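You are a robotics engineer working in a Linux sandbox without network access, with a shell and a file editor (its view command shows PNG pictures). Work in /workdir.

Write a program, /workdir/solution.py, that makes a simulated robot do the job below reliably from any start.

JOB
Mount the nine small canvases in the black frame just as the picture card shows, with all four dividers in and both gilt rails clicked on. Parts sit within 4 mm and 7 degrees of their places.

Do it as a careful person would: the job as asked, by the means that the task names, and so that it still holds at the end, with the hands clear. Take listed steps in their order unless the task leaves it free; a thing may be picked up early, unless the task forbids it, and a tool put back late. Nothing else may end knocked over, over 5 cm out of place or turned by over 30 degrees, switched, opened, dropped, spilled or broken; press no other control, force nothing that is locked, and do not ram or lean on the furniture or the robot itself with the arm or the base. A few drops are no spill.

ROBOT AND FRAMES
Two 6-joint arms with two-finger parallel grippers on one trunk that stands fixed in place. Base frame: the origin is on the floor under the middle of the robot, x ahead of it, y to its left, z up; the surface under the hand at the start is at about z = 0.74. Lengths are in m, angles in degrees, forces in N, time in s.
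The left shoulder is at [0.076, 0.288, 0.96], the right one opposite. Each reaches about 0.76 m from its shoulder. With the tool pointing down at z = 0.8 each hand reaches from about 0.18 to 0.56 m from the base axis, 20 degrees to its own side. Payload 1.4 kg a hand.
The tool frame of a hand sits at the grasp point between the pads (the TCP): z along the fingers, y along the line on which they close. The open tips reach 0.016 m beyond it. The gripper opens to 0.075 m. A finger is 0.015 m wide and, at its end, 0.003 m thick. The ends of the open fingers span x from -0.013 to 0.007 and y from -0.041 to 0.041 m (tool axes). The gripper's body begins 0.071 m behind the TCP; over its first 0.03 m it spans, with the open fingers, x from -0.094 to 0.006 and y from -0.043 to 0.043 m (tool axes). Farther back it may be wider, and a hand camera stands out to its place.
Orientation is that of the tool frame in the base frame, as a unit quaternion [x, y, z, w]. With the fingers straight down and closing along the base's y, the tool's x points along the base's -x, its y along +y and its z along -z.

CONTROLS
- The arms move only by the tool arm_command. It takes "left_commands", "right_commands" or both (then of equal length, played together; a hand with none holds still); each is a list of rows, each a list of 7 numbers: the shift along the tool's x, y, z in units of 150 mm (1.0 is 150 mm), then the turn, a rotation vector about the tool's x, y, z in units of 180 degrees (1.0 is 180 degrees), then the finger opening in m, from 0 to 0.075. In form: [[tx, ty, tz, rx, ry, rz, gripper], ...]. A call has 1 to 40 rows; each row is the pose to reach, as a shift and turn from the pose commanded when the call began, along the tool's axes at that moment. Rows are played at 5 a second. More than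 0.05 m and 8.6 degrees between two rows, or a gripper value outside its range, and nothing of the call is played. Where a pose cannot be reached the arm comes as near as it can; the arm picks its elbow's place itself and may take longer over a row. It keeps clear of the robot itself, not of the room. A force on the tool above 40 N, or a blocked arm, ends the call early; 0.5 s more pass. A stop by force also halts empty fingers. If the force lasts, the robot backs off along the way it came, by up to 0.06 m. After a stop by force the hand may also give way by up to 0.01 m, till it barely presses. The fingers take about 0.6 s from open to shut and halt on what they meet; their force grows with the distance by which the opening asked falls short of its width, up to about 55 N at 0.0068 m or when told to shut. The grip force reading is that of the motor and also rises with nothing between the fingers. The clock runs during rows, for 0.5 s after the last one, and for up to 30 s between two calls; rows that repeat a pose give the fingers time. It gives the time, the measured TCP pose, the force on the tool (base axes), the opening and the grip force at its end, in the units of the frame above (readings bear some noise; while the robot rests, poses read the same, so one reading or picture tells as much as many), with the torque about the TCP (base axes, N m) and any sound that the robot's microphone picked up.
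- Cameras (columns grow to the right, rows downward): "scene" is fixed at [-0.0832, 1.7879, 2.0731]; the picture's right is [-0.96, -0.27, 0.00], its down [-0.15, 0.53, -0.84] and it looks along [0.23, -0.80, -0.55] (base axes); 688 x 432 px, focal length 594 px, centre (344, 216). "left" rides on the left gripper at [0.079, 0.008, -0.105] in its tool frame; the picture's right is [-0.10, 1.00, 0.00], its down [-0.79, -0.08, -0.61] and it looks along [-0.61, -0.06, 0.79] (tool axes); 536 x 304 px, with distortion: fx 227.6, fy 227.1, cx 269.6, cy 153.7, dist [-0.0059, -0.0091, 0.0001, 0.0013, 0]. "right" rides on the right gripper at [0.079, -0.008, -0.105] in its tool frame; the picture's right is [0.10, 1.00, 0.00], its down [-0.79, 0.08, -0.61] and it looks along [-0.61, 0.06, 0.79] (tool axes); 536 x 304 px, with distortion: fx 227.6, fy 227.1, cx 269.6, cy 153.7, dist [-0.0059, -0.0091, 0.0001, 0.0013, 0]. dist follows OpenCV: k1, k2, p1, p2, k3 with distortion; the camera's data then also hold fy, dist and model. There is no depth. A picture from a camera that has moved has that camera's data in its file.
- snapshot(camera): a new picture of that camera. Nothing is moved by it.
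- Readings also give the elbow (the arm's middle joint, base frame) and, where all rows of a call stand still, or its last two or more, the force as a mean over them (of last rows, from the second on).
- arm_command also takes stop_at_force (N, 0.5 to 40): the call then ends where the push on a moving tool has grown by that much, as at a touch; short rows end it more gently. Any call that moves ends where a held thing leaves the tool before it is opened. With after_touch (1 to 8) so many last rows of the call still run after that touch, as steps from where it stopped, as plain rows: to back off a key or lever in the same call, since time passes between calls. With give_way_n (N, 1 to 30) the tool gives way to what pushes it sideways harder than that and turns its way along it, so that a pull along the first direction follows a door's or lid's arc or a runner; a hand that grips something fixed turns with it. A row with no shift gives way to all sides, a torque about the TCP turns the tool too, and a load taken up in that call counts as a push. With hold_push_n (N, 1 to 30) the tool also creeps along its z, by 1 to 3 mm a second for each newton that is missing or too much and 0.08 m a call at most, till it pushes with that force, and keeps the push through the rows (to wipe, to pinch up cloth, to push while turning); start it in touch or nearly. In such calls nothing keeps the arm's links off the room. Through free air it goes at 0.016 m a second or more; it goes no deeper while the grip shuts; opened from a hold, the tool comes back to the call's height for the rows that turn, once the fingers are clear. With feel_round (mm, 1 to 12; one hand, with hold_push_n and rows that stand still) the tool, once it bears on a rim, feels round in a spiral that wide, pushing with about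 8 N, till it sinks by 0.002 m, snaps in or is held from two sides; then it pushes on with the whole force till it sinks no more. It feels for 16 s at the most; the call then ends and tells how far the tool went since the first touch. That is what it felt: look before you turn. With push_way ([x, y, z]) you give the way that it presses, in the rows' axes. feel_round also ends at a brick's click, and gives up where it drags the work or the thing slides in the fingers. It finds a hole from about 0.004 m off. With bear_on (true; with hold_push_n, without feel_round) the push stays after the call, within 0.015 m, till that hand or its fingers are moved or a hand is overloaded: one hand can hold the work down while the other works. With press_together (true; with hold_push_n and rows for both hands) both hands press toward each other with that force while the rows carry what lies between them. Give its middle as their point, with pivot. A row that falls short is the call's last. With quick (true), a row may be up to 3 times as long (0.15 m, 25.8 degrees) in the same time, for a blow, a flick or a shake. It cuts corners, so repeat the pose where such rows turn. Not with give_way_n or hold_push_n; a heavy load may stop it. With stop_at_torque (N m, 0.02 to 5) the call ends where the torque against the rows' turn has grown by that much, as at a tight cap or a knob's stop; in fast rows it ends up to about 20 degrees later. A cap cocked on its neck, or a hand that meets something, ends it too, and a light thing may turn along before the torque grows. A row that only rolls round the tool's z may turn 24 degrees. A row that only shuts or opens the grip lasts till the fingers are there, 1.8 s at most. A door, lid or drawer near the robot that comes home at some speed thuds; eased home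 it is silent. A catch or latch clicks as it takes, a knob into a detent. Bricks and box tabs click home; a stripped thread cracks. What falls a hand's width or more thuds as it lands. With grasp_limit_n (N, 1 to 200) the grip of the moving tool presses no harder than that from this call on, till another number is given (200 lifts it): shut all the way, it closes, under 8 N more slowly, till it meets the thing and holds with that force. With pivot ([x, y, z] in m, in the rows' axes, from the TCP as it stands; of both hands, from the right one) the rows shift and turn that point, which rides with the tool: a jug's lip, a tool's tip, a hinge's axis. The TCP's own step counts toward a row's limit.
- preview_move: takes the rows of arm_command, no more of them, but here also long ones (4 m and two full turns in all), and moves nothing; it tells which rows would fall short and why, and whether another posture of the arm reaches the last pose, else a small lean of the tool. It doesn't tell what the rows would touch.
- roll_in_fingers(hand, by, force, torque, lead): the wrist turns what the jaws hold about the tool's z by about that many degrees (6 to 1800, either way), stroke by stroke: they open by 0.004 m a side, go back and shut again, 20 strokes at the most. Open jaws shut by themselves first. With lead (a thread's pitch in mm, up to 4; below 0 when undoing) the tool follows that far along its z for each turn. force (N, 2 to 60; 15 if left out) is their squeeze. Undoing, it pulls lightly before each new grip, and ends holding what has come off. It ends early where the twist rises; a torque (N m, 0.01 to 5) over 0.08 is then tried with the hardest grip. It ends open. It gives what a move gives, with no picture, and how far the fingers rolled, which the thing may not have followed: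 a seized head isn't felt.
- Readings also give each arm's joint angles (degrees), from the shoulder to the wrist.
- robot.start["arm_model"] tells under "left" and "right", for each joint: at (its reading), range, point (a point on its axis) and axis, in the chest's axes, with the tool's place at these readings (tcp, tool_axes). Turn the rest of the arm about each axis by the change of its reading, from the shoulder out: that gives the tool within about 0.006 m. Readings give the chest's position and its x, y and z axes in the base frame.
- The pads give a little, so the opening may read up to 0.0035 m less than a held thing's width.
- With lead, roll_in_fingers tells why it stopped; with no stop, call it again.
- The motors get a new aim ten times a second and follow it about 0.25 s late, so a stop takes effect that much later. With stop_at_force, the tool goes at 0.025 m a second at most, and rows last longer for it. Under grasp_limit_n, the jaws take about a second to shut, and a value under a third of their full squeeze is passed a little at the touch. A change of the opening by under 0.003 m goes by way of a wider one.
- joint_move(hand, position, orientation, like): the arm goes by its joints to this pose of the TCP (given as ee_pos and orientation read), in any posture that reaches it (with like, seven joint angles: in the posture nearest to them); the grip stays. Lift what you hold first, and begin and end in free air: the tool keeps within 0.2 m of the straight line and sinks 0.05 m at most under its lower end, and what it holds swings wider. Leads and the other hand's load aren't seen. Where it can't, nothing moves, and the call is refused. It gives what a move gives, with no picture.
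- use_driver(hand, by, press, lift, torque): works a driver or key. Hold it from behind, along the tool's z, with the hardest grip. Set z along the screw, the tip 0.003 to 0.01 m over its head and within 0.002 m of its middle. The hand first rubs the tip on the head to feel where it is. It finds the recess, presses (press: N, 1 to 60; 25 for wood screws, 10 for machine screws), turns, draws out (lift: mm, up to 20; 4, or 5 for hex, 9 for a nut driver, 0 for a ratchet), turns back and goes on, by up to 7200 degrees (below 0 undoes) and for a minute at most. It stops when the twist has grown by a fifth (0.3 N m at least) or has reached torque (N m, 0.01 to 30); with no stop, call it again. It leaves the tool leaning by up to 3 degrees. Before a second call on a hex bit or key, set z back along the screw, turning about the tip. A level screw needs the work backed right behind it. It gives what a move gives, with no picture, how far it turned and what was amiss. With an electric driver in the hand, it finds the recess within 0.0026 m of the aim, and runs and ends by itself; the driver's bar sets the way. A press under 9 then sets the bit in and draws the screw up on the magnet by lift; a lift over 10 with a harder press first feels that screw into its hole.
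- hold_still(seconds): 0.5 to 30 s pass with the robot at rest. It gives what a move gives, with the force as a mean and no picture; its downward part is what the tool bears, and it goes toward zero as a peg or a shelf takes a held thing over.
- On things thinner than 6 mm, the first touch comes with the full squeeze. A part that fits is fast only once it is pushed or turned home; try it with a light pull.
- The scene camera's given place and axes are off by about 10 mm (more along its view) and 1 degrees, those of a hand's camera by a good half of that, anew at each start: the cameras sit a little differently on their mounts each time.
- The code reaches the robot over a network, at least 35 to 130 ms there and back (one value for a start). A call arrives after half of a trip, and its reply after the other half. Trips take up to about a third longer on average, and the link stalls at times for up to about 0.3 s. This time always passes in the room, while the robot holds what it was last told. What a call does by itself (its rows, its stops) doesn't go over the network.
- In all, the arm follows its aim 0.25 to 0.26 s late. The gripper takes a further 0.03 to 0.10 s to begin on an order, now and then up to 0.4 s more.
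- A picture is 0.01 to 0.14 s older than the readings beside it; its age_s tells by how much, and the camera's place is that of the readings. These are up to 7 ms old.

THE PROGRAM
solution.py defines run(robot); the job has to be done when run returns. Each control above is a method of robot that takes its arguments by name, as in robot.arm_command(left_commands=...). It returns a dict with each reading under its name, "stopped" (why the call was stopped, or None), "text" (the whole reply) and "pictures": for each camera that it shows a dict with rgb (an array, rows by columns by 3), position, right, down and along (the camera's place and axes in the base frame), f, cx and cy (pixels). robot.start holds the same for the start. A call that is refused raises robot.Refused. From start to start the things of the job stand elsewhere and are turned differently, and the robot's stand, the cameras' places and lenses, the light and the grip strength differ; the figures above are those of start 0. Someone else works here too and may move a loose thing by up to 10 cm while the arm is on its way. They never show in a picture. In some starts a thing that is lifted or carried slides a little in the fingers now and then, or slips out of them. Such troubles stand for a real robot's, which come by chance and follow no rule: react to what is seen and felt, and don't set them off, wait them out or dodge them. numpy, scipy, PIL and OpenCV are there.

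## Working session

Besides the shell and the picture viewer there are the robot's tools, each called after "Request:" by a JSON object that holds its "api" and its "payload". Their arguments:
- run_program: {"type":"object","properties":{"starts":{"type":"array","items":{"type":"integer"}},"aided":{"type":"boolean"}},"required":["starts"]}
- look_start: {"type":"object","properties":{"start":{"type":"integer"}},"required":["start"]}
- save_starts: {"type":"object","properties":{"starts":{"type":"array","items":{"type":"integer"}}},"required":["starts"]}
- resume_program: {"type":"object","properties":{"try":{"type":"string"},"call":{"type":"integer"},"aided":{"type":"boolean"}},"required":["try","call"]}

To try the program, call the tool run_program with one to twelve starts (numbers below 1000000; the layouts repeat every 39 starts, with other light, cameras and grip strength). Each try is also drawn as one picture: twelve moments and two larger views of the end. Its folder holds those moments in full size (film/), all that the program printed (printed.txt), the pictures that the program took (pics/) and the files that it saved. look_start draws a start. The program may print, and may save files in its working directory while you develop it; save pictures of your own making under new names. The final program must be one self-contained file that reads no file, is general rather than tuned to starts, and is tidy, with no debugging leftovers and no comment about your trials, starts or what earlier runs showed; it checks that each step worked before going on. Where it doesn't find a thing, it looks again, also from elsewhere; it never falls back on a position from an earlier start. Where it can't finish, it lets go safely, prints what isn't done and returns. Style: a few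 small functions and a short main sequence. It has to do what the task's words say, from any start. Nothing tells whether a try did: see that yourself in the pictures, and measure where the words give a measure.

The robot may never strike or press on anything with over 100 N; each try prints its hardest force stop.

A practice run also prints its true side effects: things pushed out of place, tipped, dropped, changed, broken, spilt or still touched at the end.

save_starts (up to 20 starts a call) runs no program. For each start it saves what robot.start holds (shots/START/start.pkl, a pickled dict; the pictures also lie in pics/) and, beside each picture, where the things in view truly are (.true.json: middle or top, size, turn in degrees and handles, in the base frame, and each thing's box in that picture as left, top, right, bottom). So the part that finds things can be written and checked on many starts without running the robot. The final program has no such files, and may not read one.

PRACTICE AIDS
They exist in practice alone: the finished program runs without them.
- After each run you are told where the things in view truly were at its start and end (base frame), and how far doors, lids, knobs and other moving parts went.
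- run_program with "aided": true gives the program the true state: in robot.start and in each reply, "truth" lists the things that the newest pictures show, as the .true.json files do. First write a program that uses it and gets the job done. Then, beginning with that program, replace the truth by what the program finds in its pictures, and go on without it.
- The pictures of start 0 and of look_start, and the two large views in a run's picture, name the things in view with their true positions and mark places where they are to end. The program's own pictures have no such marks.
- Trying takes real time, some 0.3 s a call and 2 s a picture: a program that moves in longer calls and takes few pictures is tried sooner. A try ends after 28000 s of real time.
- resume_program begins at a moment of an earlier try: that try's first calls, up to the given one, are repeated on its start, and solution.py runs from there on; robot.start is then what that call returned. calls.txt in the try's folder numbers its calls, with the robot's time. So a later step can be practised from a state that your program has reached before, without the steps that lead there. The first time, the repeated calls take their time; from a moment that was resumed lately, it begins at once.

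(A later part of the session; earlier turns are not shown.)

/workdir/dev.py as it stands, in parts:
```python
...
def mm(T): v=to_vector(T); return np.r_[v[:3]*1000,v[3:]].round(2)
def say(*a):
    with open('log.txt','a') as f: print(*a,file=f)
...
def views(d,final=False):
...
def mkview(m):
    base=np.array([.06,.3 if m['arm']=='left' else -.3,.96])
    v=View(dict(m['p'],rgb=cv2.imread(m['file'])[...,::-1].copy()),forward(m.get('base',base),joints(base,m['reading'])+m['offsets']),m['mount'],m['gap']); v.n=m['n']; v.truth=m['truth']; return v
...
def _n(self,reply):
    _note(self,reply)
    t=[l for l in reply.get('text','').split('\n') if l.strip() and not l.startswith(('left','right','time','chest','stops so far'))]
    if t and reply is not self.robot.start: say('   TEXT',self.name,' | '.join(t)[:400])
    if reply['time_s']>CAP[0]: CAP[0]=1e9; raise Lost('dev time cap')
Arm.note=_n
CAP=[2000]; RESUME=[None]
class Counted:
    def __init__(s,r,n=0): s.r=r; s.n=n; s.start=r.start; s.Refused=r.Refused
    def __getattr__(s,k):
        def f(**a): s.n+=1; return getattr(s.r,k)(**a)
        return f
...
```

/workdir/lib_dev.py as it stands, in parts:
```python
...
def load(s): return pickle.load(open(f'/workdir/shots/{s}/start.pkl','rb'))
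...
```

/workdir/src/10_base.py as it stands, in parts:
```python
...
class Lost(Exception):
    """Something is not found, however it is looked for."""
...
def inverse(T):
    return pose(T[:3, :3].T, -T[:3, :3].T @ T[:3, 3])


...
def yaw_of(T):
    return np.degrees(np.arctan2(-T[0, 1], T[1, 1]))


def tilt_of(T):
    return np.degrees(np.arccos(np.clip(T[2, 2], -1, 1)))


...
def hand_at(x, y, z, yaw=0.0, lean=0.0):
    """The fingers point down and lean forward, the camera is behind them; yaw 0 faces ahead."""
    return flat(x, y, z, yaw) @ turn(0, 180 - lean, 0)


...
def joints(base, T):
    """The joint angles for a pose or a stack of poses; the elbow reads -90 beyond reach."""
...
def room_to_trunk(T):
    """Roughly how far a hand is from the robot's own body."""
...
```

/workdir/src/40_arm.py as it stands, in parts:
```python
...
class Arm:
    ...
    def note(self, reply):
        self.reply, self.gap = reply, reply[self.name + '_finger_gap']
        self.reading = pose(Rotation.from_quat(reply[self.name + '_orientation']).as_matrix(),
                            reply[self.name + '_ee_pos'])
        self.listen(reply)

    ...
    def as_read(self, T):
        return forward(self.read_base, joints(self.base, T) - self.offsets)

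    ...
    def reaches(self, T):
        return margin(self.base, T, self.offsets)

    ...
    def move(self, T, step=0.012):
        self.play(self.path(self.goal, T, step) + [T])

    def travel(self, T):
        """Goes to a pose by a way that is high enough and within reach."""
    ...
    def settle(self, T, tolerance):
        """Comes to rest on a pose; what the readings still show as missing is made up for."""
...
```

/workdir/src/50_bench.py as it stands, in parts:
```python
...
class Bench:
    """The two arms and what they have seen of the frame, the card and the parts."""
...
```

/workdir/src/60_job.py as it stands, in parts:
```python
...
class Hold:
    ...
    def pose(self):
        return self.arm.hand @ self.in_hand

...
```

View /workdir/v/a.png

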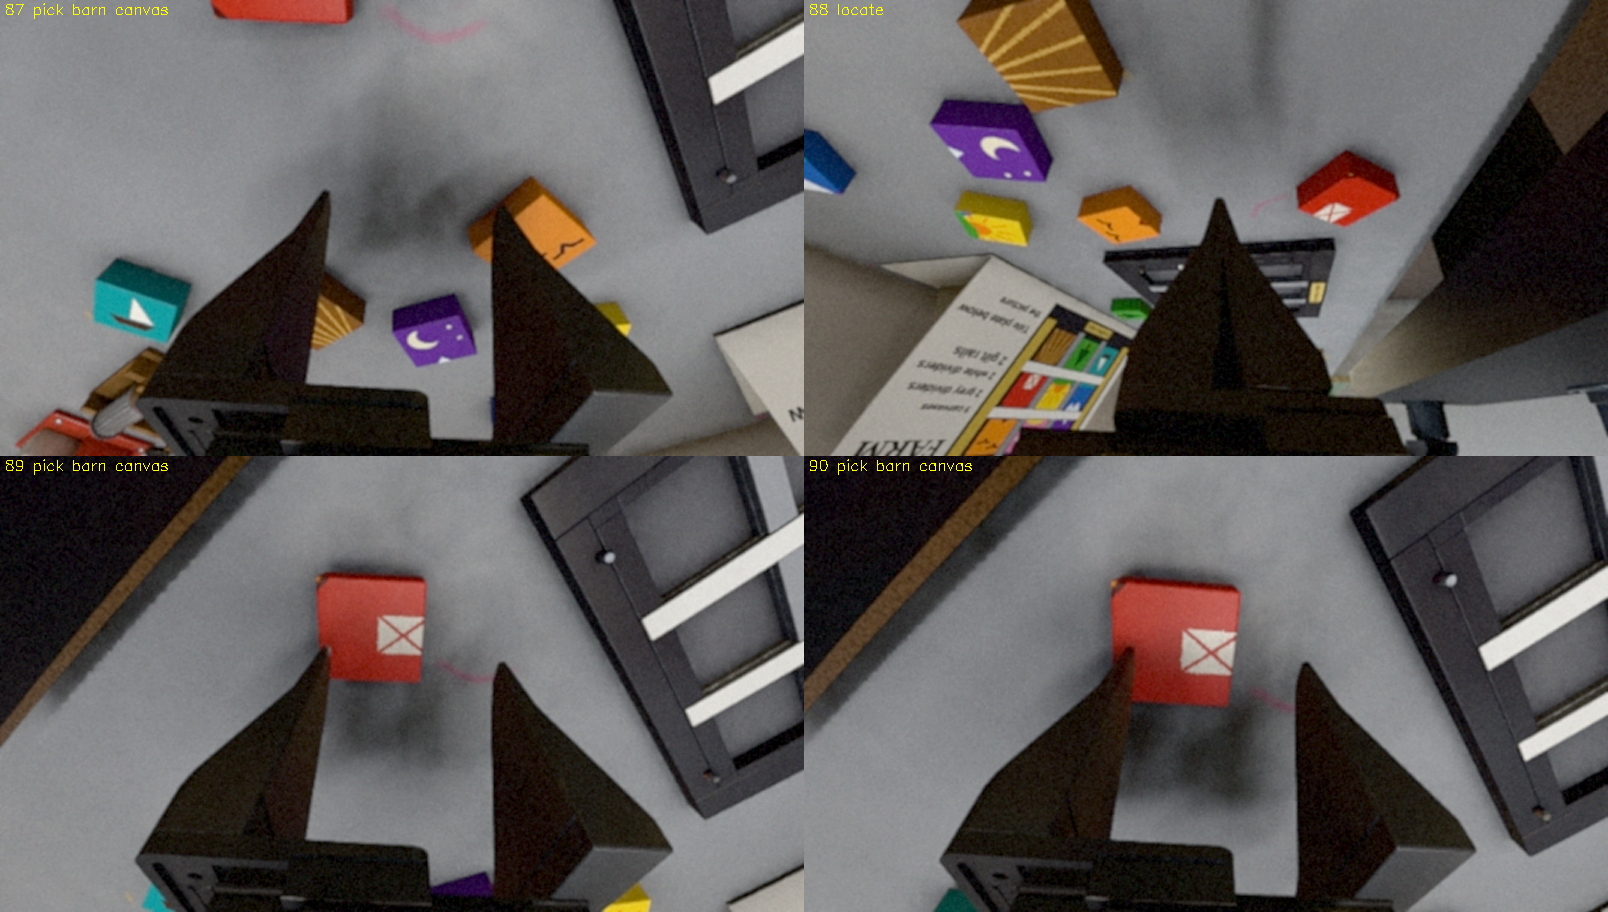

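```bash
cd /workdir && grep -n "settle\|PLAN" runs/023_start18/log.txt | awk '/PLAN/{print; n=0; next} {n++; if(n==1) print}' | cut -c1-140 | head -60; sed -n 195,215p runs/023_start18/calls.txt | cut -c1-200
```

```text
22:      settle [-0.61  0.28 -0.1  -0.13  0.03  0.06]
25:157 PLAN grey divider 0.0 left side -90 lean 0 [458. 157. 751.  89.] [366. -17. 745.  88.] True
27:      settle [-0.65  0.42 -1.03 -0.03  0.26 -0.08]
46:204 PLAN grey divider 0.5 left side -90 lean 8 [460. 245. 750.  89.] [364. -82. 747.  88.] True
48:      settle [-0.67  0.69 -0.15  0.03  0.21 -0.08]
68:257 PLAN white divider 0.0 left side -90 lean 0 [459. 201. 752.  89.] [332. -46. 747.  -3.] True
70:      settle [-0.03  0.19 -0.39 -0.12  0.02  0.14]
118:374 PLAN white divider 0.0 left side -90 lean 0 [323. 220. 740.  -2.] [330. -44. 746.  -2.] True
120:      settle [-0.43 -0.59 -0.39 -0.02  0.23 -0.04]
138:418 PLAN white divider 0.2 left side -90 lean 0 [460. 117. 752.  89.] [396. -47. 746.  -2.] True
140:      settle [-0.11 -0.06  0.27  0.04  0.07 -0.03]
181:509 PLAN barn canvas 0.0 right side 180 lean 0 [ 323. -274.  735.  138.] [ 362. -107.  745.  -91.] True
184:526 PLAN barn canvas 2.5 right side 180 lean 13 [ 234. -247.  734.  138.] [ 362. -107.  745.  -91.] True
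186:      settle [15.59 12.18  9.09  0.7   1.37 -3.67]
197:559 PLAN barn canvas 3.1 right side 180 lean 13 [ 225. -251.  737.  137.] [ 362. -107.  745.  -91.] True
199:      settle [ 2.94 -5.16 -8.15 -1.71 -1.25  0.95]
232:629 PLAN lake canvas 2.0 right side -0 lean 0 [ 299. -488.  736.   20.] [ 268. -460.  740.  -61.] False
234:      settle [ 6.62 -3.3  -0.14 -1.51 -1.39  1.15]
244:670 PLAN lake canvas 0.0 right side 90 lean 0 [ 269. -461.  740.  -61.] [292.  29. 745. -91.] True
246:      settle [ 6.62 -4.82 -1.42 -1.45 -1.5   1.13]
278:743 PLAN lake canvas 0.0 left side -0 lean 0 [290.  27. 750. -90.] [268. 140. 740. -30.] False
280:      settle [ 1.35  0.7  -0.61  0.1   0.07  0.12]
289:788 PLAN lake canvas 0.0 left side -0 lean 0 [267. 141. 740. -30.] [290.  27. 748. -90.] True
291:      settle [-0.32  1.77 -1.45  0.03  0.39  0.14]
311:834 PLAN field canvas 0.0 right side 90 lean 0 [ 383. -396.  736.  -89.] [ 293. -111.  746.  -91.] True
314:896 PLAN field canvas 0.0 right side 90 lean 0 [ 384. -395.  734.  -90.] [ 293. -111.  746.  -91.] True
316:      settle [ 5.77 -2.92 -0.9  -1.59 -1.42  0.89]
342:952 PLAN cloud canvas 0.2 right side 90 lean 0 [ 384. -479.  739.  -70.] [422. -41. 745. -91.] True
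344:      settle [ 7.34 -2.47  1.4  -1.55 -1.6   1.06]
373:1019 PLAN bird canvas 0.0 right side 90 lean 0 [ 419. -245.  735.  -79.] [ 419. -107.  746.  -90.] True
375:      settle [ 2.6  -2.91 -4.86 -1.56 -1.3   1.09]
397:1068 PLAN moon canvas 1.8 right side 180 lean 10 [ 460. -345.  734.   73.] [420.  24. 745. -90.] True
399:      settle [ 3.86 -1.75 -0.17 -1.63 -1.31  0.95]
425:1126 PLAN sun canvas 2.2 right side -0 lean 0 [ 535. -259.  736.   59.] [ 268. -460.  740.  -60.] False
427:      settle [ 3.03 -0.46 -0.73 -1.54 -1.23  1.02]
437:1168 PLAN sun canvas 0.0 right side 90 lean 0 [ 269. -461.  740.  -60.] [352. -44. 747. -90.] True
439:      settle [ 6.08 -4.17 -1.77 -1.58 -1.43  0.97]
466:1228 PLAN mountain canvas 3.5 right side -0 lean 20 [ 626. -364.  736.  -30.] [324. 140. 740.  29.] False
469:1241 PLAN mountain canvas 3.4 right side -0 lean 20 [ 624. -360.  738.  -29.] [324. 140. 740.  29.] False
471:      settle [ 3.83  1.15  2.57 -1.58 -1.31  1.05]
483:1291 PLAN mountain canvas 0.0 left side -0 lean 0 [323. 138. 740.  30.] [351.  22. 747. -91.] True
485:      settle [ 3.06  6.78  2.61 -0.02  0.69  1.07]
513:1368 PLAN tree canvas 3.4 left side -90 lean 20 [533.  28. 734.  89.] [296. 140. 740.  -0.] False
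515:      settle [ 4.43  9.02  0.83 -0.12  0.68  0.77]
525:1406 PLAN tree canvas 0.0 left side -0 lean 0 [294. 143. 740.   0.] [290. -47. 746. -90.] True
527:      settle [1.8  6.64 1.81 0.12 1.   0.82]
556:1475 PLAN gilt rail 0.0 left side -90 lean 0 [458. 329. 736. 104.] [356.  59. 756.  89.] True
558:      settle [-1.63  8.25  0.01 -0.04  0.94  0.94]
587:1544 PLAN gilt rail 3.6 left side -90 lean 0 [314. 432. 735.  83.] [296. 220. 740.  -1.] False
589:      settle [-3.18  5.19  2.99  0.07  0.91  1.  ]
599:1583 PLAN gilt rail 1.6 right side 90 lean 16 [294. 222. 740.  -1.] [ 352. -152.  754.  -91.] True
601:      settle [-5.79 -6.17 -5.08 -1.92 -0.91  1.02]
195 418.5 s arm_command
196 418.6 s snapshot
197 421.4 s arm_command
198 421.5 s snapshot
199 426.6 s arm_command
200 426.6 s snapshot
201 428.2 s arm_command
202 429.8 s arm_command
203 429.9 s snapshot
204 433.5 s arm_command
205 433.6 s snapshot
206 438.5 s arm_command
207 441.8 s arm_command
208 444.9 s arm_command
209 448.1 s arm_command
210 448.2 s snapshot
211 456.9 s arm_command
212 459.5 s arm_command
213 459.6 s snapshot
214 460.9 s arm_command
215 460.9 s snapshot
```

```bash
cd /workdir && cat > t37.py <<'E'
exec(open('/workdir/dev.py').read())
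V=views('runs/023_start18')
for m in V[85:95]:
    base=np.array([.06,.3 if m['arm']=='left' else -.3,.96])
    v=mkview(m); q=joints(base,m['reading'])
    print(m['n'],m['arm'],m['tag'],'%.0f'%m['time'],mm(v.hand)[:3],'yaw %.0f lean %.0f'%(yaw_of(v.hand),180-tilt_of(v.hand)),q,'trunk %.3f'%room_to_trunk(v.hand))
E
python3 t37.py
```

```text
85 left check white divider 504 [403.23 -36.39 814.58] yaw -150 lean 0 [ -48.71   51.73   67.06   62.5    -0.   -101.63] trunk 0.112
86 left check white divider 509 [388.55 -43.94 821.94] yaw -0 lean 12 [-44.55  51.3   64.98  56.7    7.79  42.69] trunk 0.092
87 right pick barn canvas 521 [ 335.95 -268.67  805.95] yaw -45 lean 1 [  2.07  19.41 123.53  35.16  -1.08 -45.23] trunk 0.066
88 right locate 526 [ 305.88 -361.81  836.31] yaw 72 lean 23 [-18.14   3.23 134.1   40.5   22.33  91.71] trunk 0.045
89 right pick barn canvas 531 [ 253.82 -242.51  802.43] yaw -44 lean 13 [  2.58  14.79 136.08  36.27   8.64 -44.7 ] trunk 0.016
90 right pick barn canvas 546 [ 245.53 -243.47  773.86] yaw -42 lean 14 [  1.89  19.95 139.33  28.2    9.8  -41.73] trunk 0.014
91 right locate 559 [ 234.73 -212.69  919.16] yaw -89 lean 9 [  9.92 -23.46 138.07  59.82   7.36 -97.52] trunk 0.004
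92 right pick barn canvas 562 [ 233.36 -258.51  804.07] yaw -42 lean 11 [  0.08   8.72 142.21  34.42   6.74 -40.27] trunk 0.010
93 right pick barn canvas 574 [ 228.09 -255.84  765.06] yaw -44 lean 13 [ -0.52  18.27 144.83  23.81   8.17 -40.88] trunk 0.009
94 right pick barn canvas 577 [ 226.39 -256.02  808.92] yaw -44 lean 13 [ -0.59   8.39 142.21  36.7    8.18 -40.82] trunk 0.008
```

```bash
cd /workdir && grep -n CHECKP runs/023_start18/log.txt | head -6; python3 - <<'E'
import pickle
d=pickle.load(open('/workdir/shots/0/start.pkl','rb'))
print(d.keys()); print(d.get('text'))
E
python3 - <<'E'
s=open('/workdir/dev.py').read()
a="""    t=[l for l in reply.get('text','').split('\\n') if l.strip() and not l.startswith(('left','right','time','chest','stops so far'))]"""
b="""    t=[l for l in reply.get('text','').split('\\n') if l.strip() and not re.match(r'(left|right)_[a-z_ ]+: [-\\[0-9]|time_s|chest|stops so far',l)]
    if VERBOSE[0] and hasattr(self,'aim'): say('      call',getattr(self.robot,'n',0),self.name,'%.1f'%reply['time_s'],mm(self.reading)[:3],'trunk %.3f'%room_to_trunk(self.hand),'lim %.0f'%self.reaches(self.hand), reply[self.name+'_joint angles'])"""
assert a in s
s=s.replace(a,b).replace("CAP=[2000];","CAP=[2000]; VERBOSE=[0];")
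open('/workdir/dev.py','w').write(s)
E
cat > solution.py <<'E'
exec(open('/workdir/dev.py').read())
RESUME[0]='023_start18/state_234.pkl'; CAP[0]=560; VERBOSE[0]=1
_play=Arm.play
def _p(self,poses):
    _play(self,poses); say('        miss',mm(inverse(self.aim)@self.reading), 'rows',len(poses),'min trunk %.3f'%room_to_trunk(np.array(poses)).min(),'min lim %.0f'%self.reaches(np.array(poses)).min())
Arm.play=_p
E
```

```text
24:CHECKPOINT 85 grey divider
45:CHECKPOINT 107 grey divider
67:CHECKPOINT 130 white divider
137:CHECKPOINT 196 white divider
180:CHECKPOINT 234 barn canvas
231:CHECKPOINT 284 lake canvas
dict_keys(['stopped', 'text', 'time_s', 'left_ee_pos', 'left_orientation', 'left_contact_force', 'left_torque', 'left_finger_gap', 'left_grip_force', 'left_joint angles', 'left_elbow', 'right_ee_pos', 'right_orientation', 'right_contact_force', 'right_torque', 'right_finger_gap', 'right_grip_force', 'right_joint angles', 'right_elbow', 'chest position', 'chest axes', 'pictures', 'arm_model'])
time_s: 0.0
left_ee_pos: [0.324, 0.085, 0.9553]
left_orientation: [0.0, 1.0, 0.003, 0.001]
left_contact_force: [0.2, 0.1, -0.1]
left_torque: [-0.04, -0.03, 0.01]
left_finger_gap: 0.075
left_grip_force: 0.0
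left_joint angles: [35.0, 23.2, 0.0, 82.2, 74.8, 90.3, 35.0]
left_elbow: [0.1621, 0.2291, 1.203]
right_ee_pos: [0.2886, -0.5647, 0.9558]
right_orientation: [0.002, 1.0, -0.006, 0.002]
right_contact_force: [-0.2, 0.3, -0.3]
right_torque: [0.01, 0.02, 0.02]
right_finger_gap: 0.075
right_grip_force: 0.1
right_joint angles: [-44.0, 23.5, 0.0, 81.6, 74.3, 90.4, -43.9]
right_elbow: [0.15, -0.387, 1.202]
chest position: [-0.0, 0.0, 0.9601]
chest axes: [[1.0, -0.0002, 0.0], [0.0002, 1.0, 0.0], [0.0, 0.0, 1.0]]
```

Request:
{"api": "resume_program", "payload": {"try": "023_start18", "call": 234, "aided": true}}

```text
start 18: the program ran to its end; ended at 569 s after 22 calls; force stops 1, the hardest at 41 N; side effects: none; picture: runs/024_start18/film.png
truly, at the start (base frame, m): floater frame middle [0.338, -0.042, 0.751], turned -90.0 degrees; short divider middle [0.46, 0.254, 0.757], turned -90.0 degrees; long divider middle [0.459, 0.21, 0.757], turned -90.0 degrees; short divider middle [0.459, 0.166, 0.757], turned -90.0 degrees; long divider middle [0.459, 0.122, 0.757], turned -90.0 degrees; moon canvas middle [0.459, -0.337, 0.751], turned 73.0 degrees; cloud canvas middle [0.388, -0.471, 0.751], turned -70.0 degrees; bird canvas middle [0.42, -0.239, 0.751], turned -79.0 degrees; mountain canvas middle [0.625, -0.356, 0.751], turned -30.0 degrees; sun canvas middle [0.536, -0.252, 0.751], turned 59.0 degrees; barn canvas middle [0.326, -0.267, 0.751], turned 138.0 degrees; lake canvas middle [0.302, -0.478, 0.751], turned 19.0 degrees; tree canvas middle [0.532, 0.032, 0.751], turned 89.0 degrees; field canvas middle [0.386, -0.387, 0.751], turned -90.0 degrees; gilt rail middle [0.455, 0.336, 0.747], turned -76.0 degrees; gilt rail middle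 [0.314, 0.432, 0.747], turned 85.0 degrees
truly, at the end (base frame, m): floater frame middle [0.362, -0.034, 0.751], turned -91.0 degrees; short divider middle [0.361, -0.067, 0.751], turned -91.0 degrees; long divider middle [0.329, -0.033, 0.751], turned 179.0 degrees; short divider middle [0.362, -0.001, 0.751], turned -91.0 degrees; long divider middle [0.395, -0.034, 0.751], turned 179.0 degrees; moon canvas middle [0.459, -0.337, 0.751], turned 73.0 degrees; cloud canvas middle [0.388, -0.471, 0.751], turned -70.0 degrees; bird canvas middle [0.42, -0.239, 0.751], turned -79.0 degrees; mountain canvas middle [0.625, -0.356, 0.751], turned -30.0 degrees; sun canvas middle [0.536, -0.252, 0.751], turned 59.0 degrees; barn canvas middle [0.209, -0.249, 0.751], turned 135.0 degrees; lake canvas middle [0.302, -0.478, 0.751], turned 19.0 degrees; tree canvas middle [0.532, 0.032, 0.751], turned 89.0 degrees; field canvas middle [0.402, -0.41, 0.751], turned -94.0 degrees; gilt rail middle [0.455, 0.336, 0.747], turned -76.0 degrees; gilt rail middle [0.314, 0.432, 0.747], turned 85.0 degrees
Stopped: dev time cap
Not mounted: moon canvas, cloud canvas, bird canvas, mountain canvas, sun canvas, barn canvas, lake canvas, tree canvas, field canvas, gilt rail, gilt rail
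```

```bash
cd /workdir && cut -c1-230 runs/024_start18/log.txt
```

```text
CHECKPOINT 234 barn canvas
509 PLAN barn canvas 0.0 right side 180 lean 0 [ 323. -274.  735.  138.] [ 362. -107.  745.  -91.] True
      call 235 left 517.7 [206.  507.7 961.9] trunk 0.074 lim 10 [-54.8, 6.9, 0.0, 101.6, 72.8, 90.0, -0.4]
   TEXT left left joints allow a turn about the tool's z of: [120.0, -120.0]
        miss [-2.28 -0.47  1.12 -0.23 -0.18 -0.22] rows 36 min trunk 0.058 min lim 10
      call 236 right 521.1 [ 339.  -261.5  807.5] trunk 0.066 lim 46 [2.2, 19.2, 0.0, 123.9, 34.7, 91.2, 45.5]
   TEXT right right joints allow a turn about the tool's z of: [70.0, -170.0]
        miss [-6.31 12.62  5.09  0.44  0.07  3.06] rows 14 min trunk 0.034 min lim 16
    loose -0.45 [-0.44  0.54 -0.23 -0.   -0.   -0.23]  T(83 34 5 tilt 0/0) n 0
      call 238 right 525.7 [ 310.5 -358.7  840.4] trunk 0.045 lim 20 [-18.3, 3.4, 0.0, 133.8, 40.8, 67.5, -92.0]
   TEXT right right joints allow a turn about the tool's z of: [220.0, -20.0]
        miss [-5.93 -6.61  8.65  0.92  0.76  2.81] rows 19 min trunk 0.036 min lim 14
  located barn canvas [ 233.56 -247.72  733.74    0.34    0.13  138.1 ] 0.90 False
526 PLAN barn canvas 2.5 right side 180 lean 13 [ 234. -248.  734.  138.] [ 362. -107.  745.  -91.] True
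      call 240 right 530.9 [ 256.4 -236.2  802.9] trunk 0.016 lim 34 [2.8, 14.7, 0.0, 135.9, 36.6, 81.9, 44.7]
   TEXT right right joints allow a turn about the tool's z of: [70.0, -180.0]
        miss [-6.8  16.84  3.1   0.17 -0.18  2.31] rows 20 min trunk 0.012 min lim 24
    loose 0.89 [-2.91  2.33  3.7   0.11 -0.15  0.09]  T(1 -9 3 tilt 0/0) n 2
      call 242 right 536.0 [ 254.  -236.5  774.2] trunk 0.016 lim 33 [1.6, 21.4, 0.0, 137.2, 30.0, 80.4, 44.6]
   TEXT right right joints allow a turn about the tool's z of: [70.0, -160.0]
        miss [-0.02 17.95 -8.41  0.04  2.05  3.74] rows 22 min trunk 0.011 min lim 28
      settle [12.83 12.18  8.85  0.6   2.16 -3.64]
      call 243 right 539.2 [ 252.  -236.4  774.8] trunk 0.015 lim 31 [1.4, 20.0, 0.0, 138.8, 28.4, 79.9, 43.2]
   TEXT right right joints allow a turn about the tool's z of: [70.0, -150.0]
        miss [  0.79  22.66 -12.52  -0.91   2.83   3.98] rows 13 min trunk 0.011 min lim 28
      settle [10.76 12.32  9.31  1.44  0.69 -2.55]
      call 244 right 542.4 [ 249.  -236.4  774.8] trunk 0.014 lim 30 [1.5, 19.5, 0.0, 139.7, 27.9, 79.7, 42.3]
   TEXT right right joints allow a turn about the tool's z of: [70.0, -150.0]
        miss [  2.22  26.53 -16.48  -1.96   3.7    4.4 ] rows 13 min trunk 0.011 min lim 28
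      settle [ 7.73 12.32  9.3   1.79  0.28 -1.63]
      call 245 right 545.6 [ 245.1 -236.3  774.1] trunk 0.013 lim 30 [1.8, 19.2, 0.0, 140.4, 27.6, 80.0, 41.9]
   TEXT right right joints allow a turn about the tool's z of: [60.0, -140.0]
        miss [  4.43  29.88 -19.87  -2.62   4.5    4.71] rows 13 min trunk 0.011 min lim 28
      settle [ 3.8  12.37  8.62  1.53  0.35 -0.87]
    at 0.01 [  6.42 -12.34  -8.44  -1.2   -0.92   0.86] T(9 -5 3 tilt 0/0) n 3
      call 247 right 549.7 [ 242.5 -236.8  773.7] trunk 0.012 lim 29 [1.5, 19.1, 0.0, 140.8, 27.5, 79.7, 41.4]
   TEXT right right joints allow a turn about the tool's z of: [60.0, -30.0]
        miss [  6.51  32.73 -23.59  -3.62   5.77   5.1 ] rows 17 min trunk 0.011 min lim 28
      settle [ 1.24 11.94  8.29  2.    0.54 -0.8 ]
      call 248 right 553.0 [ 240.4 -237.2  773.1] trunk 0.012 lim 29 [1.5, 19.4, 0.0, 140.8, 27.7, 79.8, 41.4]
   TEXT right right joints allow a turn about the tool's z of: [60.0, -10.0]
        miss [  9.6   34.87 -27.19  -4.03   7.11   5.45] rows 13 min trunk 0.011 min lim 28
      settle [-0.85 11.52  7.76  1.7   1.01 -0.62]
      call 249 right 554.2 [ 239.  -238.6  772.1] trunk 0.011 lim 29 [1.4, 19.4, 0.0, 141.2, 27.5, 80.2, 41.2]
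   TEXT right right hand out of reach, approached as far as the arm can: row 3 (row 3: the arm would meet the robot's body; short by 0.003 m and 0.0 degrees) | right joints allow a turn about the tool's z of: [60.0, 0.0]
        miss [ 12.67  35.8  -30.36  -4.49   8.35   5.82] rows 13 min trunk 0.011 min lim 28
      settle [-2.24 10.17  6.78  1.6   1.05 -0.61]
      call 250 right 555.2 [ 236.4 -233.6  778.6] trunk 0.011 lim 29 [1.4, 18.9, 0.0, 140.6, 29.8, 78.4, 42.0]
   TEXT right right hand out of reach, approached as far as the arm can: row 2 (row 2: the arm would meet the robot's body; short by 0.008 m and 1.0 degrees) | right joints allow a turn about the tool's z of: [60.0, -140.0] | stop
  TROUBLE the right arm was stopped: stopped in row 2 (right hand): the force on the tool passed its limit at 41 N (the readings are from after the stop); the commanded pose is now the measured one
      call 251 right 557.2 [ 235.4 -236.7  831.1] trunk 0.010 lim 33 [1.5, 7.5, 0.0, 137.4, 43.8, 79.6, 41.6]
   TEXT right right joints allow a turn about the tool's z of: [70.0, -170.0]
        miss [-3.45 -3.22  7.68  0.49 -1.25 -0.77] rows 7 min trunk 0.011 min lim 30
      call 252 right 559.8 [ 236.4 -203.9  922.9] trunk 0.004 lim 16 [9.4, -23.0, 0.0, 137.9, 60.1, 82.2, 96.5]
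   TEXT right right joints allow a turn about the tool's z of: [20.0, -240.0]
        miss [-2.08 -0.37  7.58 -1.03 -1.23 -1.69] rows 9 min trunk 0.010 min lim 15
  located barn canvas [ 222.19 -249.4   737.17    0.2    -0.07  135.64] 0.93 False
560 PLAN barn canvas 3.3 right side 180 lean 13 [ 222. -249.  737.  136.] [ 362. -107.  745.  -91.] True
      call 254 right 562.7 [ 232.4 -251.4  804.2] trunk 0.009 lim 27 [-0.1, 8.1, 0.0, 143.1, 34.3, 83.1, 41.1]
   TEXT right right joints allow a turn about the tool's z of: [50.0, -140.0]
      call 255 right 565.5 [ 241.1 -273.3  751.7] trunk 0.015 lim 41 [5.1, 33.0, 0.0, 128.9, 35.6, 87.1, 2.5]
   TEXT right right joints allow a turn about the tool's z of: [120.0, -120.0]
        miss [-29.78 -17.    84.61   9.5    9.81 -42.49] rows 10 min trunk 0.005 min lim 22
      call 256 right 569.4 [ 449.6 -485.5  840. ] trunk 0.164 lim 23 [-23.1, 47.7, 0.0, 69.0, 60.4, 91.9, -16.6]
   TEXT right right joints allow a turn about the tool's z of: [140.0, -100.0]
        miss [-105.3   214.48  123.95   -0.02   -1.16  -46.89] rows 16 min trunk 0.013 min lim 13
END cpu 3 calls 256
```

```bash
cd /workdir && python3 - <<'E'
s=open('/workdir/dev.py').read()
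s=s.replace("|time_s|chest|stops so far',l)]","|time_s|chest|stops so far|(left|right) joints allow',l)]")
s=s.replace("""    if reply['time_s']>CAP[0]: CAP[0]=1e9; raise Lost('dev time cap')
Arm.note=_n""","""Arm.note=_n
_travel=Arm.travel
def _t(self,T):
    if self.reply['time_s']>CAP[0]: CAP[0]=1e9; raise Lost('dev time cap')
    _travel(self,T)
Arm.travel=_t""")
open('/workdir/dev.py','w').write(s)
E
cat > solution.py <<'E'
exec(open('/workdir/dev.py').read())
VERBOSE[0]=1
def anchor(arm,T):
    q=Rotation.from_matrix(T[:3,:3]).as_quat()
    try:
        r=arm.robot.joint_move(hand=arm.name,position=[float(x) for x in T[:3,3]],orientation=[float(x) for x in q],like=list(arm.reply[arm.name+'_joint angles']))
        arm.note(r); arm.aim=T; say('anchored',r['stopped'],mm(inverse(T)@arm.reading),arm.gap)
    except arm.robot.Refused as e: say('refused',e)
def run(robot):
    b=Bench(robot); a=b.right
    a.opening=0.03
    T=hand_at(0.35,-0.25,0.82,-20,10)
    a.travel(T); a.settle(T,0.001)
    anchor(a,a.aim); a.trim=pose(); a.settle(T,0.001)
    # into the body
    N=hand_at(0.19,-0.25,0.84,-44,13)
    a.move(N); say('miss',mm(inverse(a.aim)@a.reading))
    anchor(a,a.aim)
    a.move(T); say('miss',mm(inverse(a.aim)@a.reading)); a.trim=pose(); a.settle(T,0.001)
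    a.trim=pose(); anchor(a,a.as_read(T)); a.settle(T,0.001)
    a.trim=pose(); a.move(N); say('miss',mm(inverse(a.aim)@a.reading))
    anchor(a,a.reading); a.move(T); a.settle(T,0.001)
    a.trim=pose(); anchor(a,a.as_read(T)); a.settle(T,0.001)
    # out of reach
    F=hand_at(0.62,-0.3,0.85,0,0); a.trim=pose()
    a.reaches=lambda T:np.full(np.shape(T)[:-2],20.)
    a.move(F); say('miss',mm(inverse(a.aim)@a.reading))
    anchor(a,a.reading); a.move(T); a.settle(T,0.001)
E
```

```text
(no output)
```

Request:
{"api": "run_program", "payload": {"starts": [18], "aided": true}}

```text
start 18: the program ran to its end; ended at 70 s after 22 calls; force stops 0; side effects: none; picture: runs/025_start18/film.png
truly, at the start (base frame, m): floater frame middle [0.338, -0.042, 0.751], turned -90.0 degrees; short divider middle [0.46, 0.254, 0.757], turned -90.0 degrees; long divider middle [0.459, 0.21, 0.757], turned -90.0 degrees; short divider middle [0.459, 0.166, 0.757], turned -90.0 degrees; long divider middle [0.459, 0.122, 0.757], turned -90.0 degrees; moon canvas middle [0.459, -0.337, 0.751], turned 73.0 degrees; cloud canvas middle [0.388, -0.471, 0.751], turned -70.0 degrees; bird canvas middle [0.42, -0.239, 0.751], turned -79.0 degrees; mountain canvas middle [0.625, -0.356, 0.751], turned -30.0 degrees; sun canvas middle [0.536, -0.252, 0.751], turned 59.0 degrees; barn canvas middle [0.326, -0.267, 0.751], turned 138.0 degrees; lake canvas middle [0.302, -0.478, 0.751], turned 19.0 degrees; tree canvas middle [0.532, 0.032, 0.751], turned 89.0 degrees; field canvas middle [0.386, -0.387, 0.751], turned -90.0 degrees; gilt rail middle [0.455, 0.336, 0.747], turned -76.0 degrees; gilt rail middle [0.314, 0.432, 0.747], turned 85.0 degrees
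truly, at the end (base frame, m): floater frame middle [0.338, -0.042, 0.751], turned -90.0 degrees; short divider middle [0.46, 0.254, 0.757], turned -90.0 degrees; long divider middle [0.459, 0.21, 0.757], turned -90.0 degrees; short divider middle [0.459, 0.166, 0.757], turned -90.0 degrees; long divider middle [0.459, 0.122, 0.757], turned -90.0 degrees; moon canvas middle [0.459, -0.337, 0.751], turned 73.0 degrees; cloud canvas middle [0.388, -0.471, 0.751], turned -70.0 degrees; bird canvas middle [0.42, -0.239, 0.751], turned -79.0 degrees; mountain canvas middle [0.625, -0.356, 0.751], turned -30.0 degrees; sun canvas middle [0.536, -0.252, 0.751], turned 59.0 degrees; barn canvas middle [0.326, -0.267, 0.751], turned 138.0 degrees; lake canvas middle [0.302, -0.478, 0.751], turned 19.0 degrees; tree canvas middle [0.532, 0.032, 0.751], turned 89.0 degrees; field canvas middle [0.386, -0.387, 0.751], turned -90.0 degrees; gilt rail middle [0.455, 0.336, 0.747], turned -76.0 degrees; gilt rail middle [0.314, 0.432, 0.747], turned 85.0 degrees
```

```bash
cd /workdir && cut -c1-330 runs/025_start18/log.txt
```

```text
      call <function Robot.__getattr__.<locals>.call at 0x7f404fca3c40> right 3.8 [ 351.1 -249.1  822.5] trunk 0.059 lim 46 [8.4, 15.7, 0.0, 123.8, 31.6, 94.4, 28.0]
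      call <function Robot.__getattr__.<locals>.call at 0x7f404fca3c40> right 7.8 [ 350.1 -249.4  820.8] trunk 0.059 lim 46 [8.5, 15.9, 0.0, 124.0, 31.4, 94.7, 28.1]
      settle [ 0.1   0.6   0.8   0.03  0.09 -0.  ]
      call <function Robot.__getattr__.<locals>.call at 0x7f404fca3c40> right 8.6 [ 350.6 -249.5  820.7] trunk 0.059 lim 46 [8.5, 15.9, 0.0, 124.0, 31.3, 94.7, 28.1]
anchored None [-0.51  0.68 -0.62 -0.02 -0.02  0.  ] 0.0295
      call <function Robot.__getattr__.<locals>.call at 0x7f404fca3c40> right 12.6 [ 350.  -250.   819.8] trunk 0.059 lim 46 [8.4, 16.0, 0.0, 124.1, 31.2, 94.7, 28.2]
      settle [-0.    0.   -0.2   0.05  0.09 -0.23]
      call <function Robot.__getattr__.<locals>.call at 0x7f404fca3c40> right 16.2 [ 191.3 -249.4  841. ] trunk -0.006 lim 15 [19.1, -24.8, 0.0, 155.2, 43.4, 101.5, 62.3]
miss [-0.73  1.33 -0.86 -0.17  0.06 -0.14]
      call <function Robot.__getattr__.<locals>.call at 0x7f404fca3c40> right 16.9 [ 190.3 -249.7  840.5] trunk -0.006 lim 15 [19.0, -24.9, 0.0, 155.4, 43.4, 101.5, 62.3]
anchored None [-0.12  0.42 -0.49 -0.17  0.06 -0.14] 0.0295
      call <function Robot.__getattr__.<locals>.call at 0x7f404fca3c40> right 20.6 [ 349.7 -250.   820.4] trunk 0.058 lim 46 [8.6, 15.7, 0.0, 124.3, 31.0, 95.0, 28.1]
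miss [ 0.21 -0.1  -0.44  0.18 -0.17 -0.13]
      call <function Robot.__getattr__.<locals>.call at 0x7f404fca3c40> right 24.6 [ 350.9 -250.1  820.3] trunk 0.059 lim 46 [8.4, 15.9, 0.0, 124.1, 31.1, 94.7, 28.1]
      settle [ 0.9  -0.1   0.3   0.   -0.14 -0.11]
      call <function Robot.__getattr__.<locals>.call at 0x7f404fca3c40> right 25.3 [ 350.9 -250.1  820.3] trunk 0.059 lim 46 [8.4, 15.9, 0.0, 124.1, 31.1, 94.7, 28.1]
anchored None [-0.92  0.21 -0.14 -0.03 -0.13  0.12] 0.0295
      call <function Robot.__getattr__.<locals>.call at 0x7f404fca3c40> right 29.3 [ 349.  -250.1  819.3] trunk 0.058 lim 46 [8.4, 16.1, 0.0, 124.1, 31.3, 94.7, 28.1]
      settle [-1.   -0.1  -0.7  -0.04  0.33 -0.02]
      call <function Robot.__getattr__.<locals>.call at 0x7f404fca3c40> right 32.5 [ 350.6 -250.2  820. ] trunk 0.059 lim 46 [8.5, 15.9, 0.0, 124.1, 31.1, 94.8, 28.1]
      settle [ 0.6  -0.2   0.   -0.01 -0.13  0.  ]
      call <function Robot.__getattr__.<locals>.call at 0x7f403a0034c0> right 36.1 [ 191.1 -249.4  840.9] trunk -0.006 lim 15 [19.0, -24.9, 0.0, 155.3, 43.4, 101.5, 62.4]
miss [-0.57  1.2  -0.79 -0.18 -0.05  0.12]
      call <function Robot.__getattr__.<locals>.call at 0x7f403a0037e0> right 36.9 [ 191.1 -249.   840.8] trunk -0.006 lim 15 [19.2, -24.9, 0.0, 155.3, 43.4, 101.5, 62.6]
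anchored None [ 0.29  0.29  0.04 -0.11  0.04  0.01] 0.0295
      call <function Robot.__getattr__.<locals>.call at 0x7f403a0037e0> right 40.5 [ 350.2 -249.7  819.8] trunk 0.058 lim 46 [8.5, 15.8, 0.0, 124.4, 30.7, 95.0, 28.5]
      call <function Robot.__getattr__.<locals>.call at 0x7f403a0037e0> right 44.5 [ 348.9 -250.1  819.7] trunk 0.057 lim 46 [8.4, 16.0, 0.0, 124.2, 31.3, 94.7, 28.1]
      settle [-1.1  -0.1  -0.3  -0.06  0.22 -0.01]
      call <function Robot.__getattr__.<locals>.call at 0x7f403a0037e0> right 47.7 [ 350.7 -249.4  820.1] trunk 0.059 lim 46 [8.5, 16.0, 0.0, 123.9, 31.2, 94.7, 28.1]
      settle [0.7  0.6  0.1  0.13 0.07 0.12]
      call <function Robot.__getattr__.<locals>.call at 0x7f403a0037e0> right 48.5 [ 350.5 -250.   820.1] trunk 0.059 lim 46 [8.4, 16.0, 0.0, 124.0, 31.2, 94.7, 28.1]
anchored None [-0.48  0.17 -0.02 -0.11  0.12  0.01] 0.0295
      call <function Robot.__getattr__.<locals>.call at 0x7f403a0037e0> right 52.5 [ 349.7 -249.9  819.7] trunk 0.058 lim 46 [8.4, 16.1, 0.0, 124.0, 31.4, 94.6, 28.0]
      settle [-0.3   0.1  -0.3   0.07  0.32 -0.01]
      call <function Robot.__getattr__.<locals>.call at 0x7f4039fe93a0> right 59.6 [ 182.9 -300.1 1003.2] trunk 0.082 lim 20 [0.1, -23.0, 0.0, 117.5, 85.3, 90.1, 0.3]
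miss [-1.15 -0.1   0.04  0.11 -0.23  0.23]
      call <function Robot.__getattr__.<locals>.call at 0x7f4039fe9760> right 60.4 [ 183.1 -300.  1003.2] trunk 0.082 lim 20 [0.2, -23.0, 0.0, 117.5, 85.2, 90.2, 0.3]
anchored None [-0.2   0.1   0.    0.11 -0.   -0.11] 0.0295
      call <function Robot.__getattr__.<locals>.call at 0x7f4039fe9bc0> right 65.6 [ 347.4 -250.8  819.9] trunk 0.056 lim 20 [8.3, 15.6, 0.0, 124.6, 31.1, 94.4, 27.6]
      call <function Robot.__getattr__.<locals>.call at 0x7f4039fe9bc0> right 69.6 [ 349.3 -250.3  819.3] trunk 0.058 lim 20 [8.4, 16.1, 0.0, 124.2, 31.2, 94.7, 28.1]
      settle [-0.7  -0.3  -0.7  -0.05  0.22 -0.13]
```

```bash
cd /workdir && cat t36.py; cat t32.py; cat t33.py | head -40
```

```text
exec(open('dev.py').read())
import sys,re
ims=[]
for d in sorted(sum([glob.glob('runs/'+a) for a in sys.argv[1:]],[])):
    V=views(d); out={SHORT:[],LONG:[]}
    ns=[int(l.split()[-1]) for l in open(d+'/log.txt') if l.startswith('    loose')]
    for n in ns:
        m=V[n]
        if 'divider' not in m['tag']: continue
        v=mkview(m); ts=[t for t in v.truth if t['name'] in('short divider','long divider')]
        t=min(ts,key=lambda t:abs(apply(inverse(tpose(t)),v.hand[:3,3])[0])+abs(np.linalg.norm(t['centre'][:2]-v.hand[:2,3])-.058))
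        s=SHORT if 'short' in t['name'] else LONG
        if len(out[s])>=3: continue
        r=[]
        for h in (SHORT,LONG):
            T,q=fit_bar(v,h,tpose(t),.015); r.append(v.slide(h,T,.003,.0015)[1])
            if h is s: P=T
        ys=np.arange(-.1,.1,.0005); px=v.pixels(apply(P,np.array([[(x,y,.01) for x in(-.003,0,.003)] for y in ys])))
        prof=np.log(sample(v.sharp.mean(2),px).mean(1)+10); sh=v.shows(px).all(1)
        dip=np.minimum(np.roll(prof,10),np.roll(prof,-10))-prof; dip[~(sh&np.roll(sh,10)&np.roll(sh,-10))|(abs(ys)>.06)]=0
        around, in_view = v.flattened(v.soft.min(2), P, 24, 0.01)
        br=np.percentile(sample(v.soft.min(2),px)[:,1][sh],70)/np.percentile(around[in_view],60)
        out[s].append('%d:%.2f/%.2f d%.2f b%.2f'%(n,*r,dip.max(),br))
        if s is SHORT and r[0]<.5: ims.append(draw(v,[(s,P)],1))
    print(d[5:],'G',*out[SHORT],'| W',*out[LONG])
if ims: wr('v/a.png',grid(ims[:6],3))
# offline survey replay
exec(open('dev.py').read())
import sys
def fake(d,V):
    b=Bench.__new__(Bench); b.parts=[Part(s) for s in (SHORT, SHORT, LONG, LONG, *CANVASES, RAIL, RAIL)]
    card=find_card([mkview(m) for m in V if m['tag']=='card']); b.card=card; b.left=type('A',(),dict(card=card))
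    b.fixed=[(card @ shift(0.056, 0.018, 0), np.array([0.21, 0.098]), 0.265)]
    return b
NM={SHORT:'short divider',LONG:'long divider'}
for d in sorted(sum([glob.glob('runs/'+a) for a in sys.argv[1:]],[])):
    V=views(d); b=fake(d,V); S=[m for m in V if m['tag']=='survey']; t0=time.process_time()
    found=sorted((s for m in S for s in b.detect(mkview(m),BARS if m['arm']=='left' else CANVASES)),key=lambda s:-s.quality)
    ts=[t for m in S for t in m['truth'] or []]
    def err(s,T):
        c=[t for t in ts if t['name']==NM.get(s,s.name)]
        return min([np.linalg.norm(t['centre'][:2]-T[:2,3]) for t in c]+[9])*1000
    out=[]
    for p in b.parts:
        out.append('%.2f/%.0f'%(p.quality,err(p.shape,p.pose)) if b.adopt(p,found) else 'MISS '+p.shape.name+str([('%.2f/%.0f'%(s.quality,err(s.shape,s.pose))) for s in found if s.shape is p.shape and not b.is_known(s)][:4]))
    false=[(s.shape.name[:5],round(float(s.quality),2)) for s in found if err(s.shape,s.pose)>30 and not b.is_known(s)][:5]
    print(d,mm(b.card)[[0,1,5]].round(),'%.0fs'%(time.process_time()-t0),' '.join(out),'FALSE',false)
import sys
args=sys.argv[1:]; sys.argv=sys.argv[:1]
exec(open('t32.py').read())
ims=[]
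for d in sorted(sum([glob.glob('runs/'+a) for a in args],[])):
    V=views(d); b=fake(d,V); S=[m for m in V if m['tag']=='survey' and m['arm']=='left']
    ts=[t for m in V if m['tag']=='survey' for t in m['truth'] or []]
    for m in S:
        v=mkview(m)
        for s in b.detect(v,BARS):
            c=[t for t in ts if t['name']==NM.get(s.shape,s.shape.name)]
            e=min([np.linalg.norm(t['centre'][:2]-s.pose[:2,3]) for t in c]+[9])*1000
            if e>30 and s.quality>.45:
                print(d,m['n'],s.shape.name,'%.2f'%s.quality,mm(s.pose)[[0,1,2,5]],'%.0f'%e); ims.append(draw(v,[(s.shape,s.pose)],1))
if ims: wr('v/a.png',grid(ims[:9],3))
```

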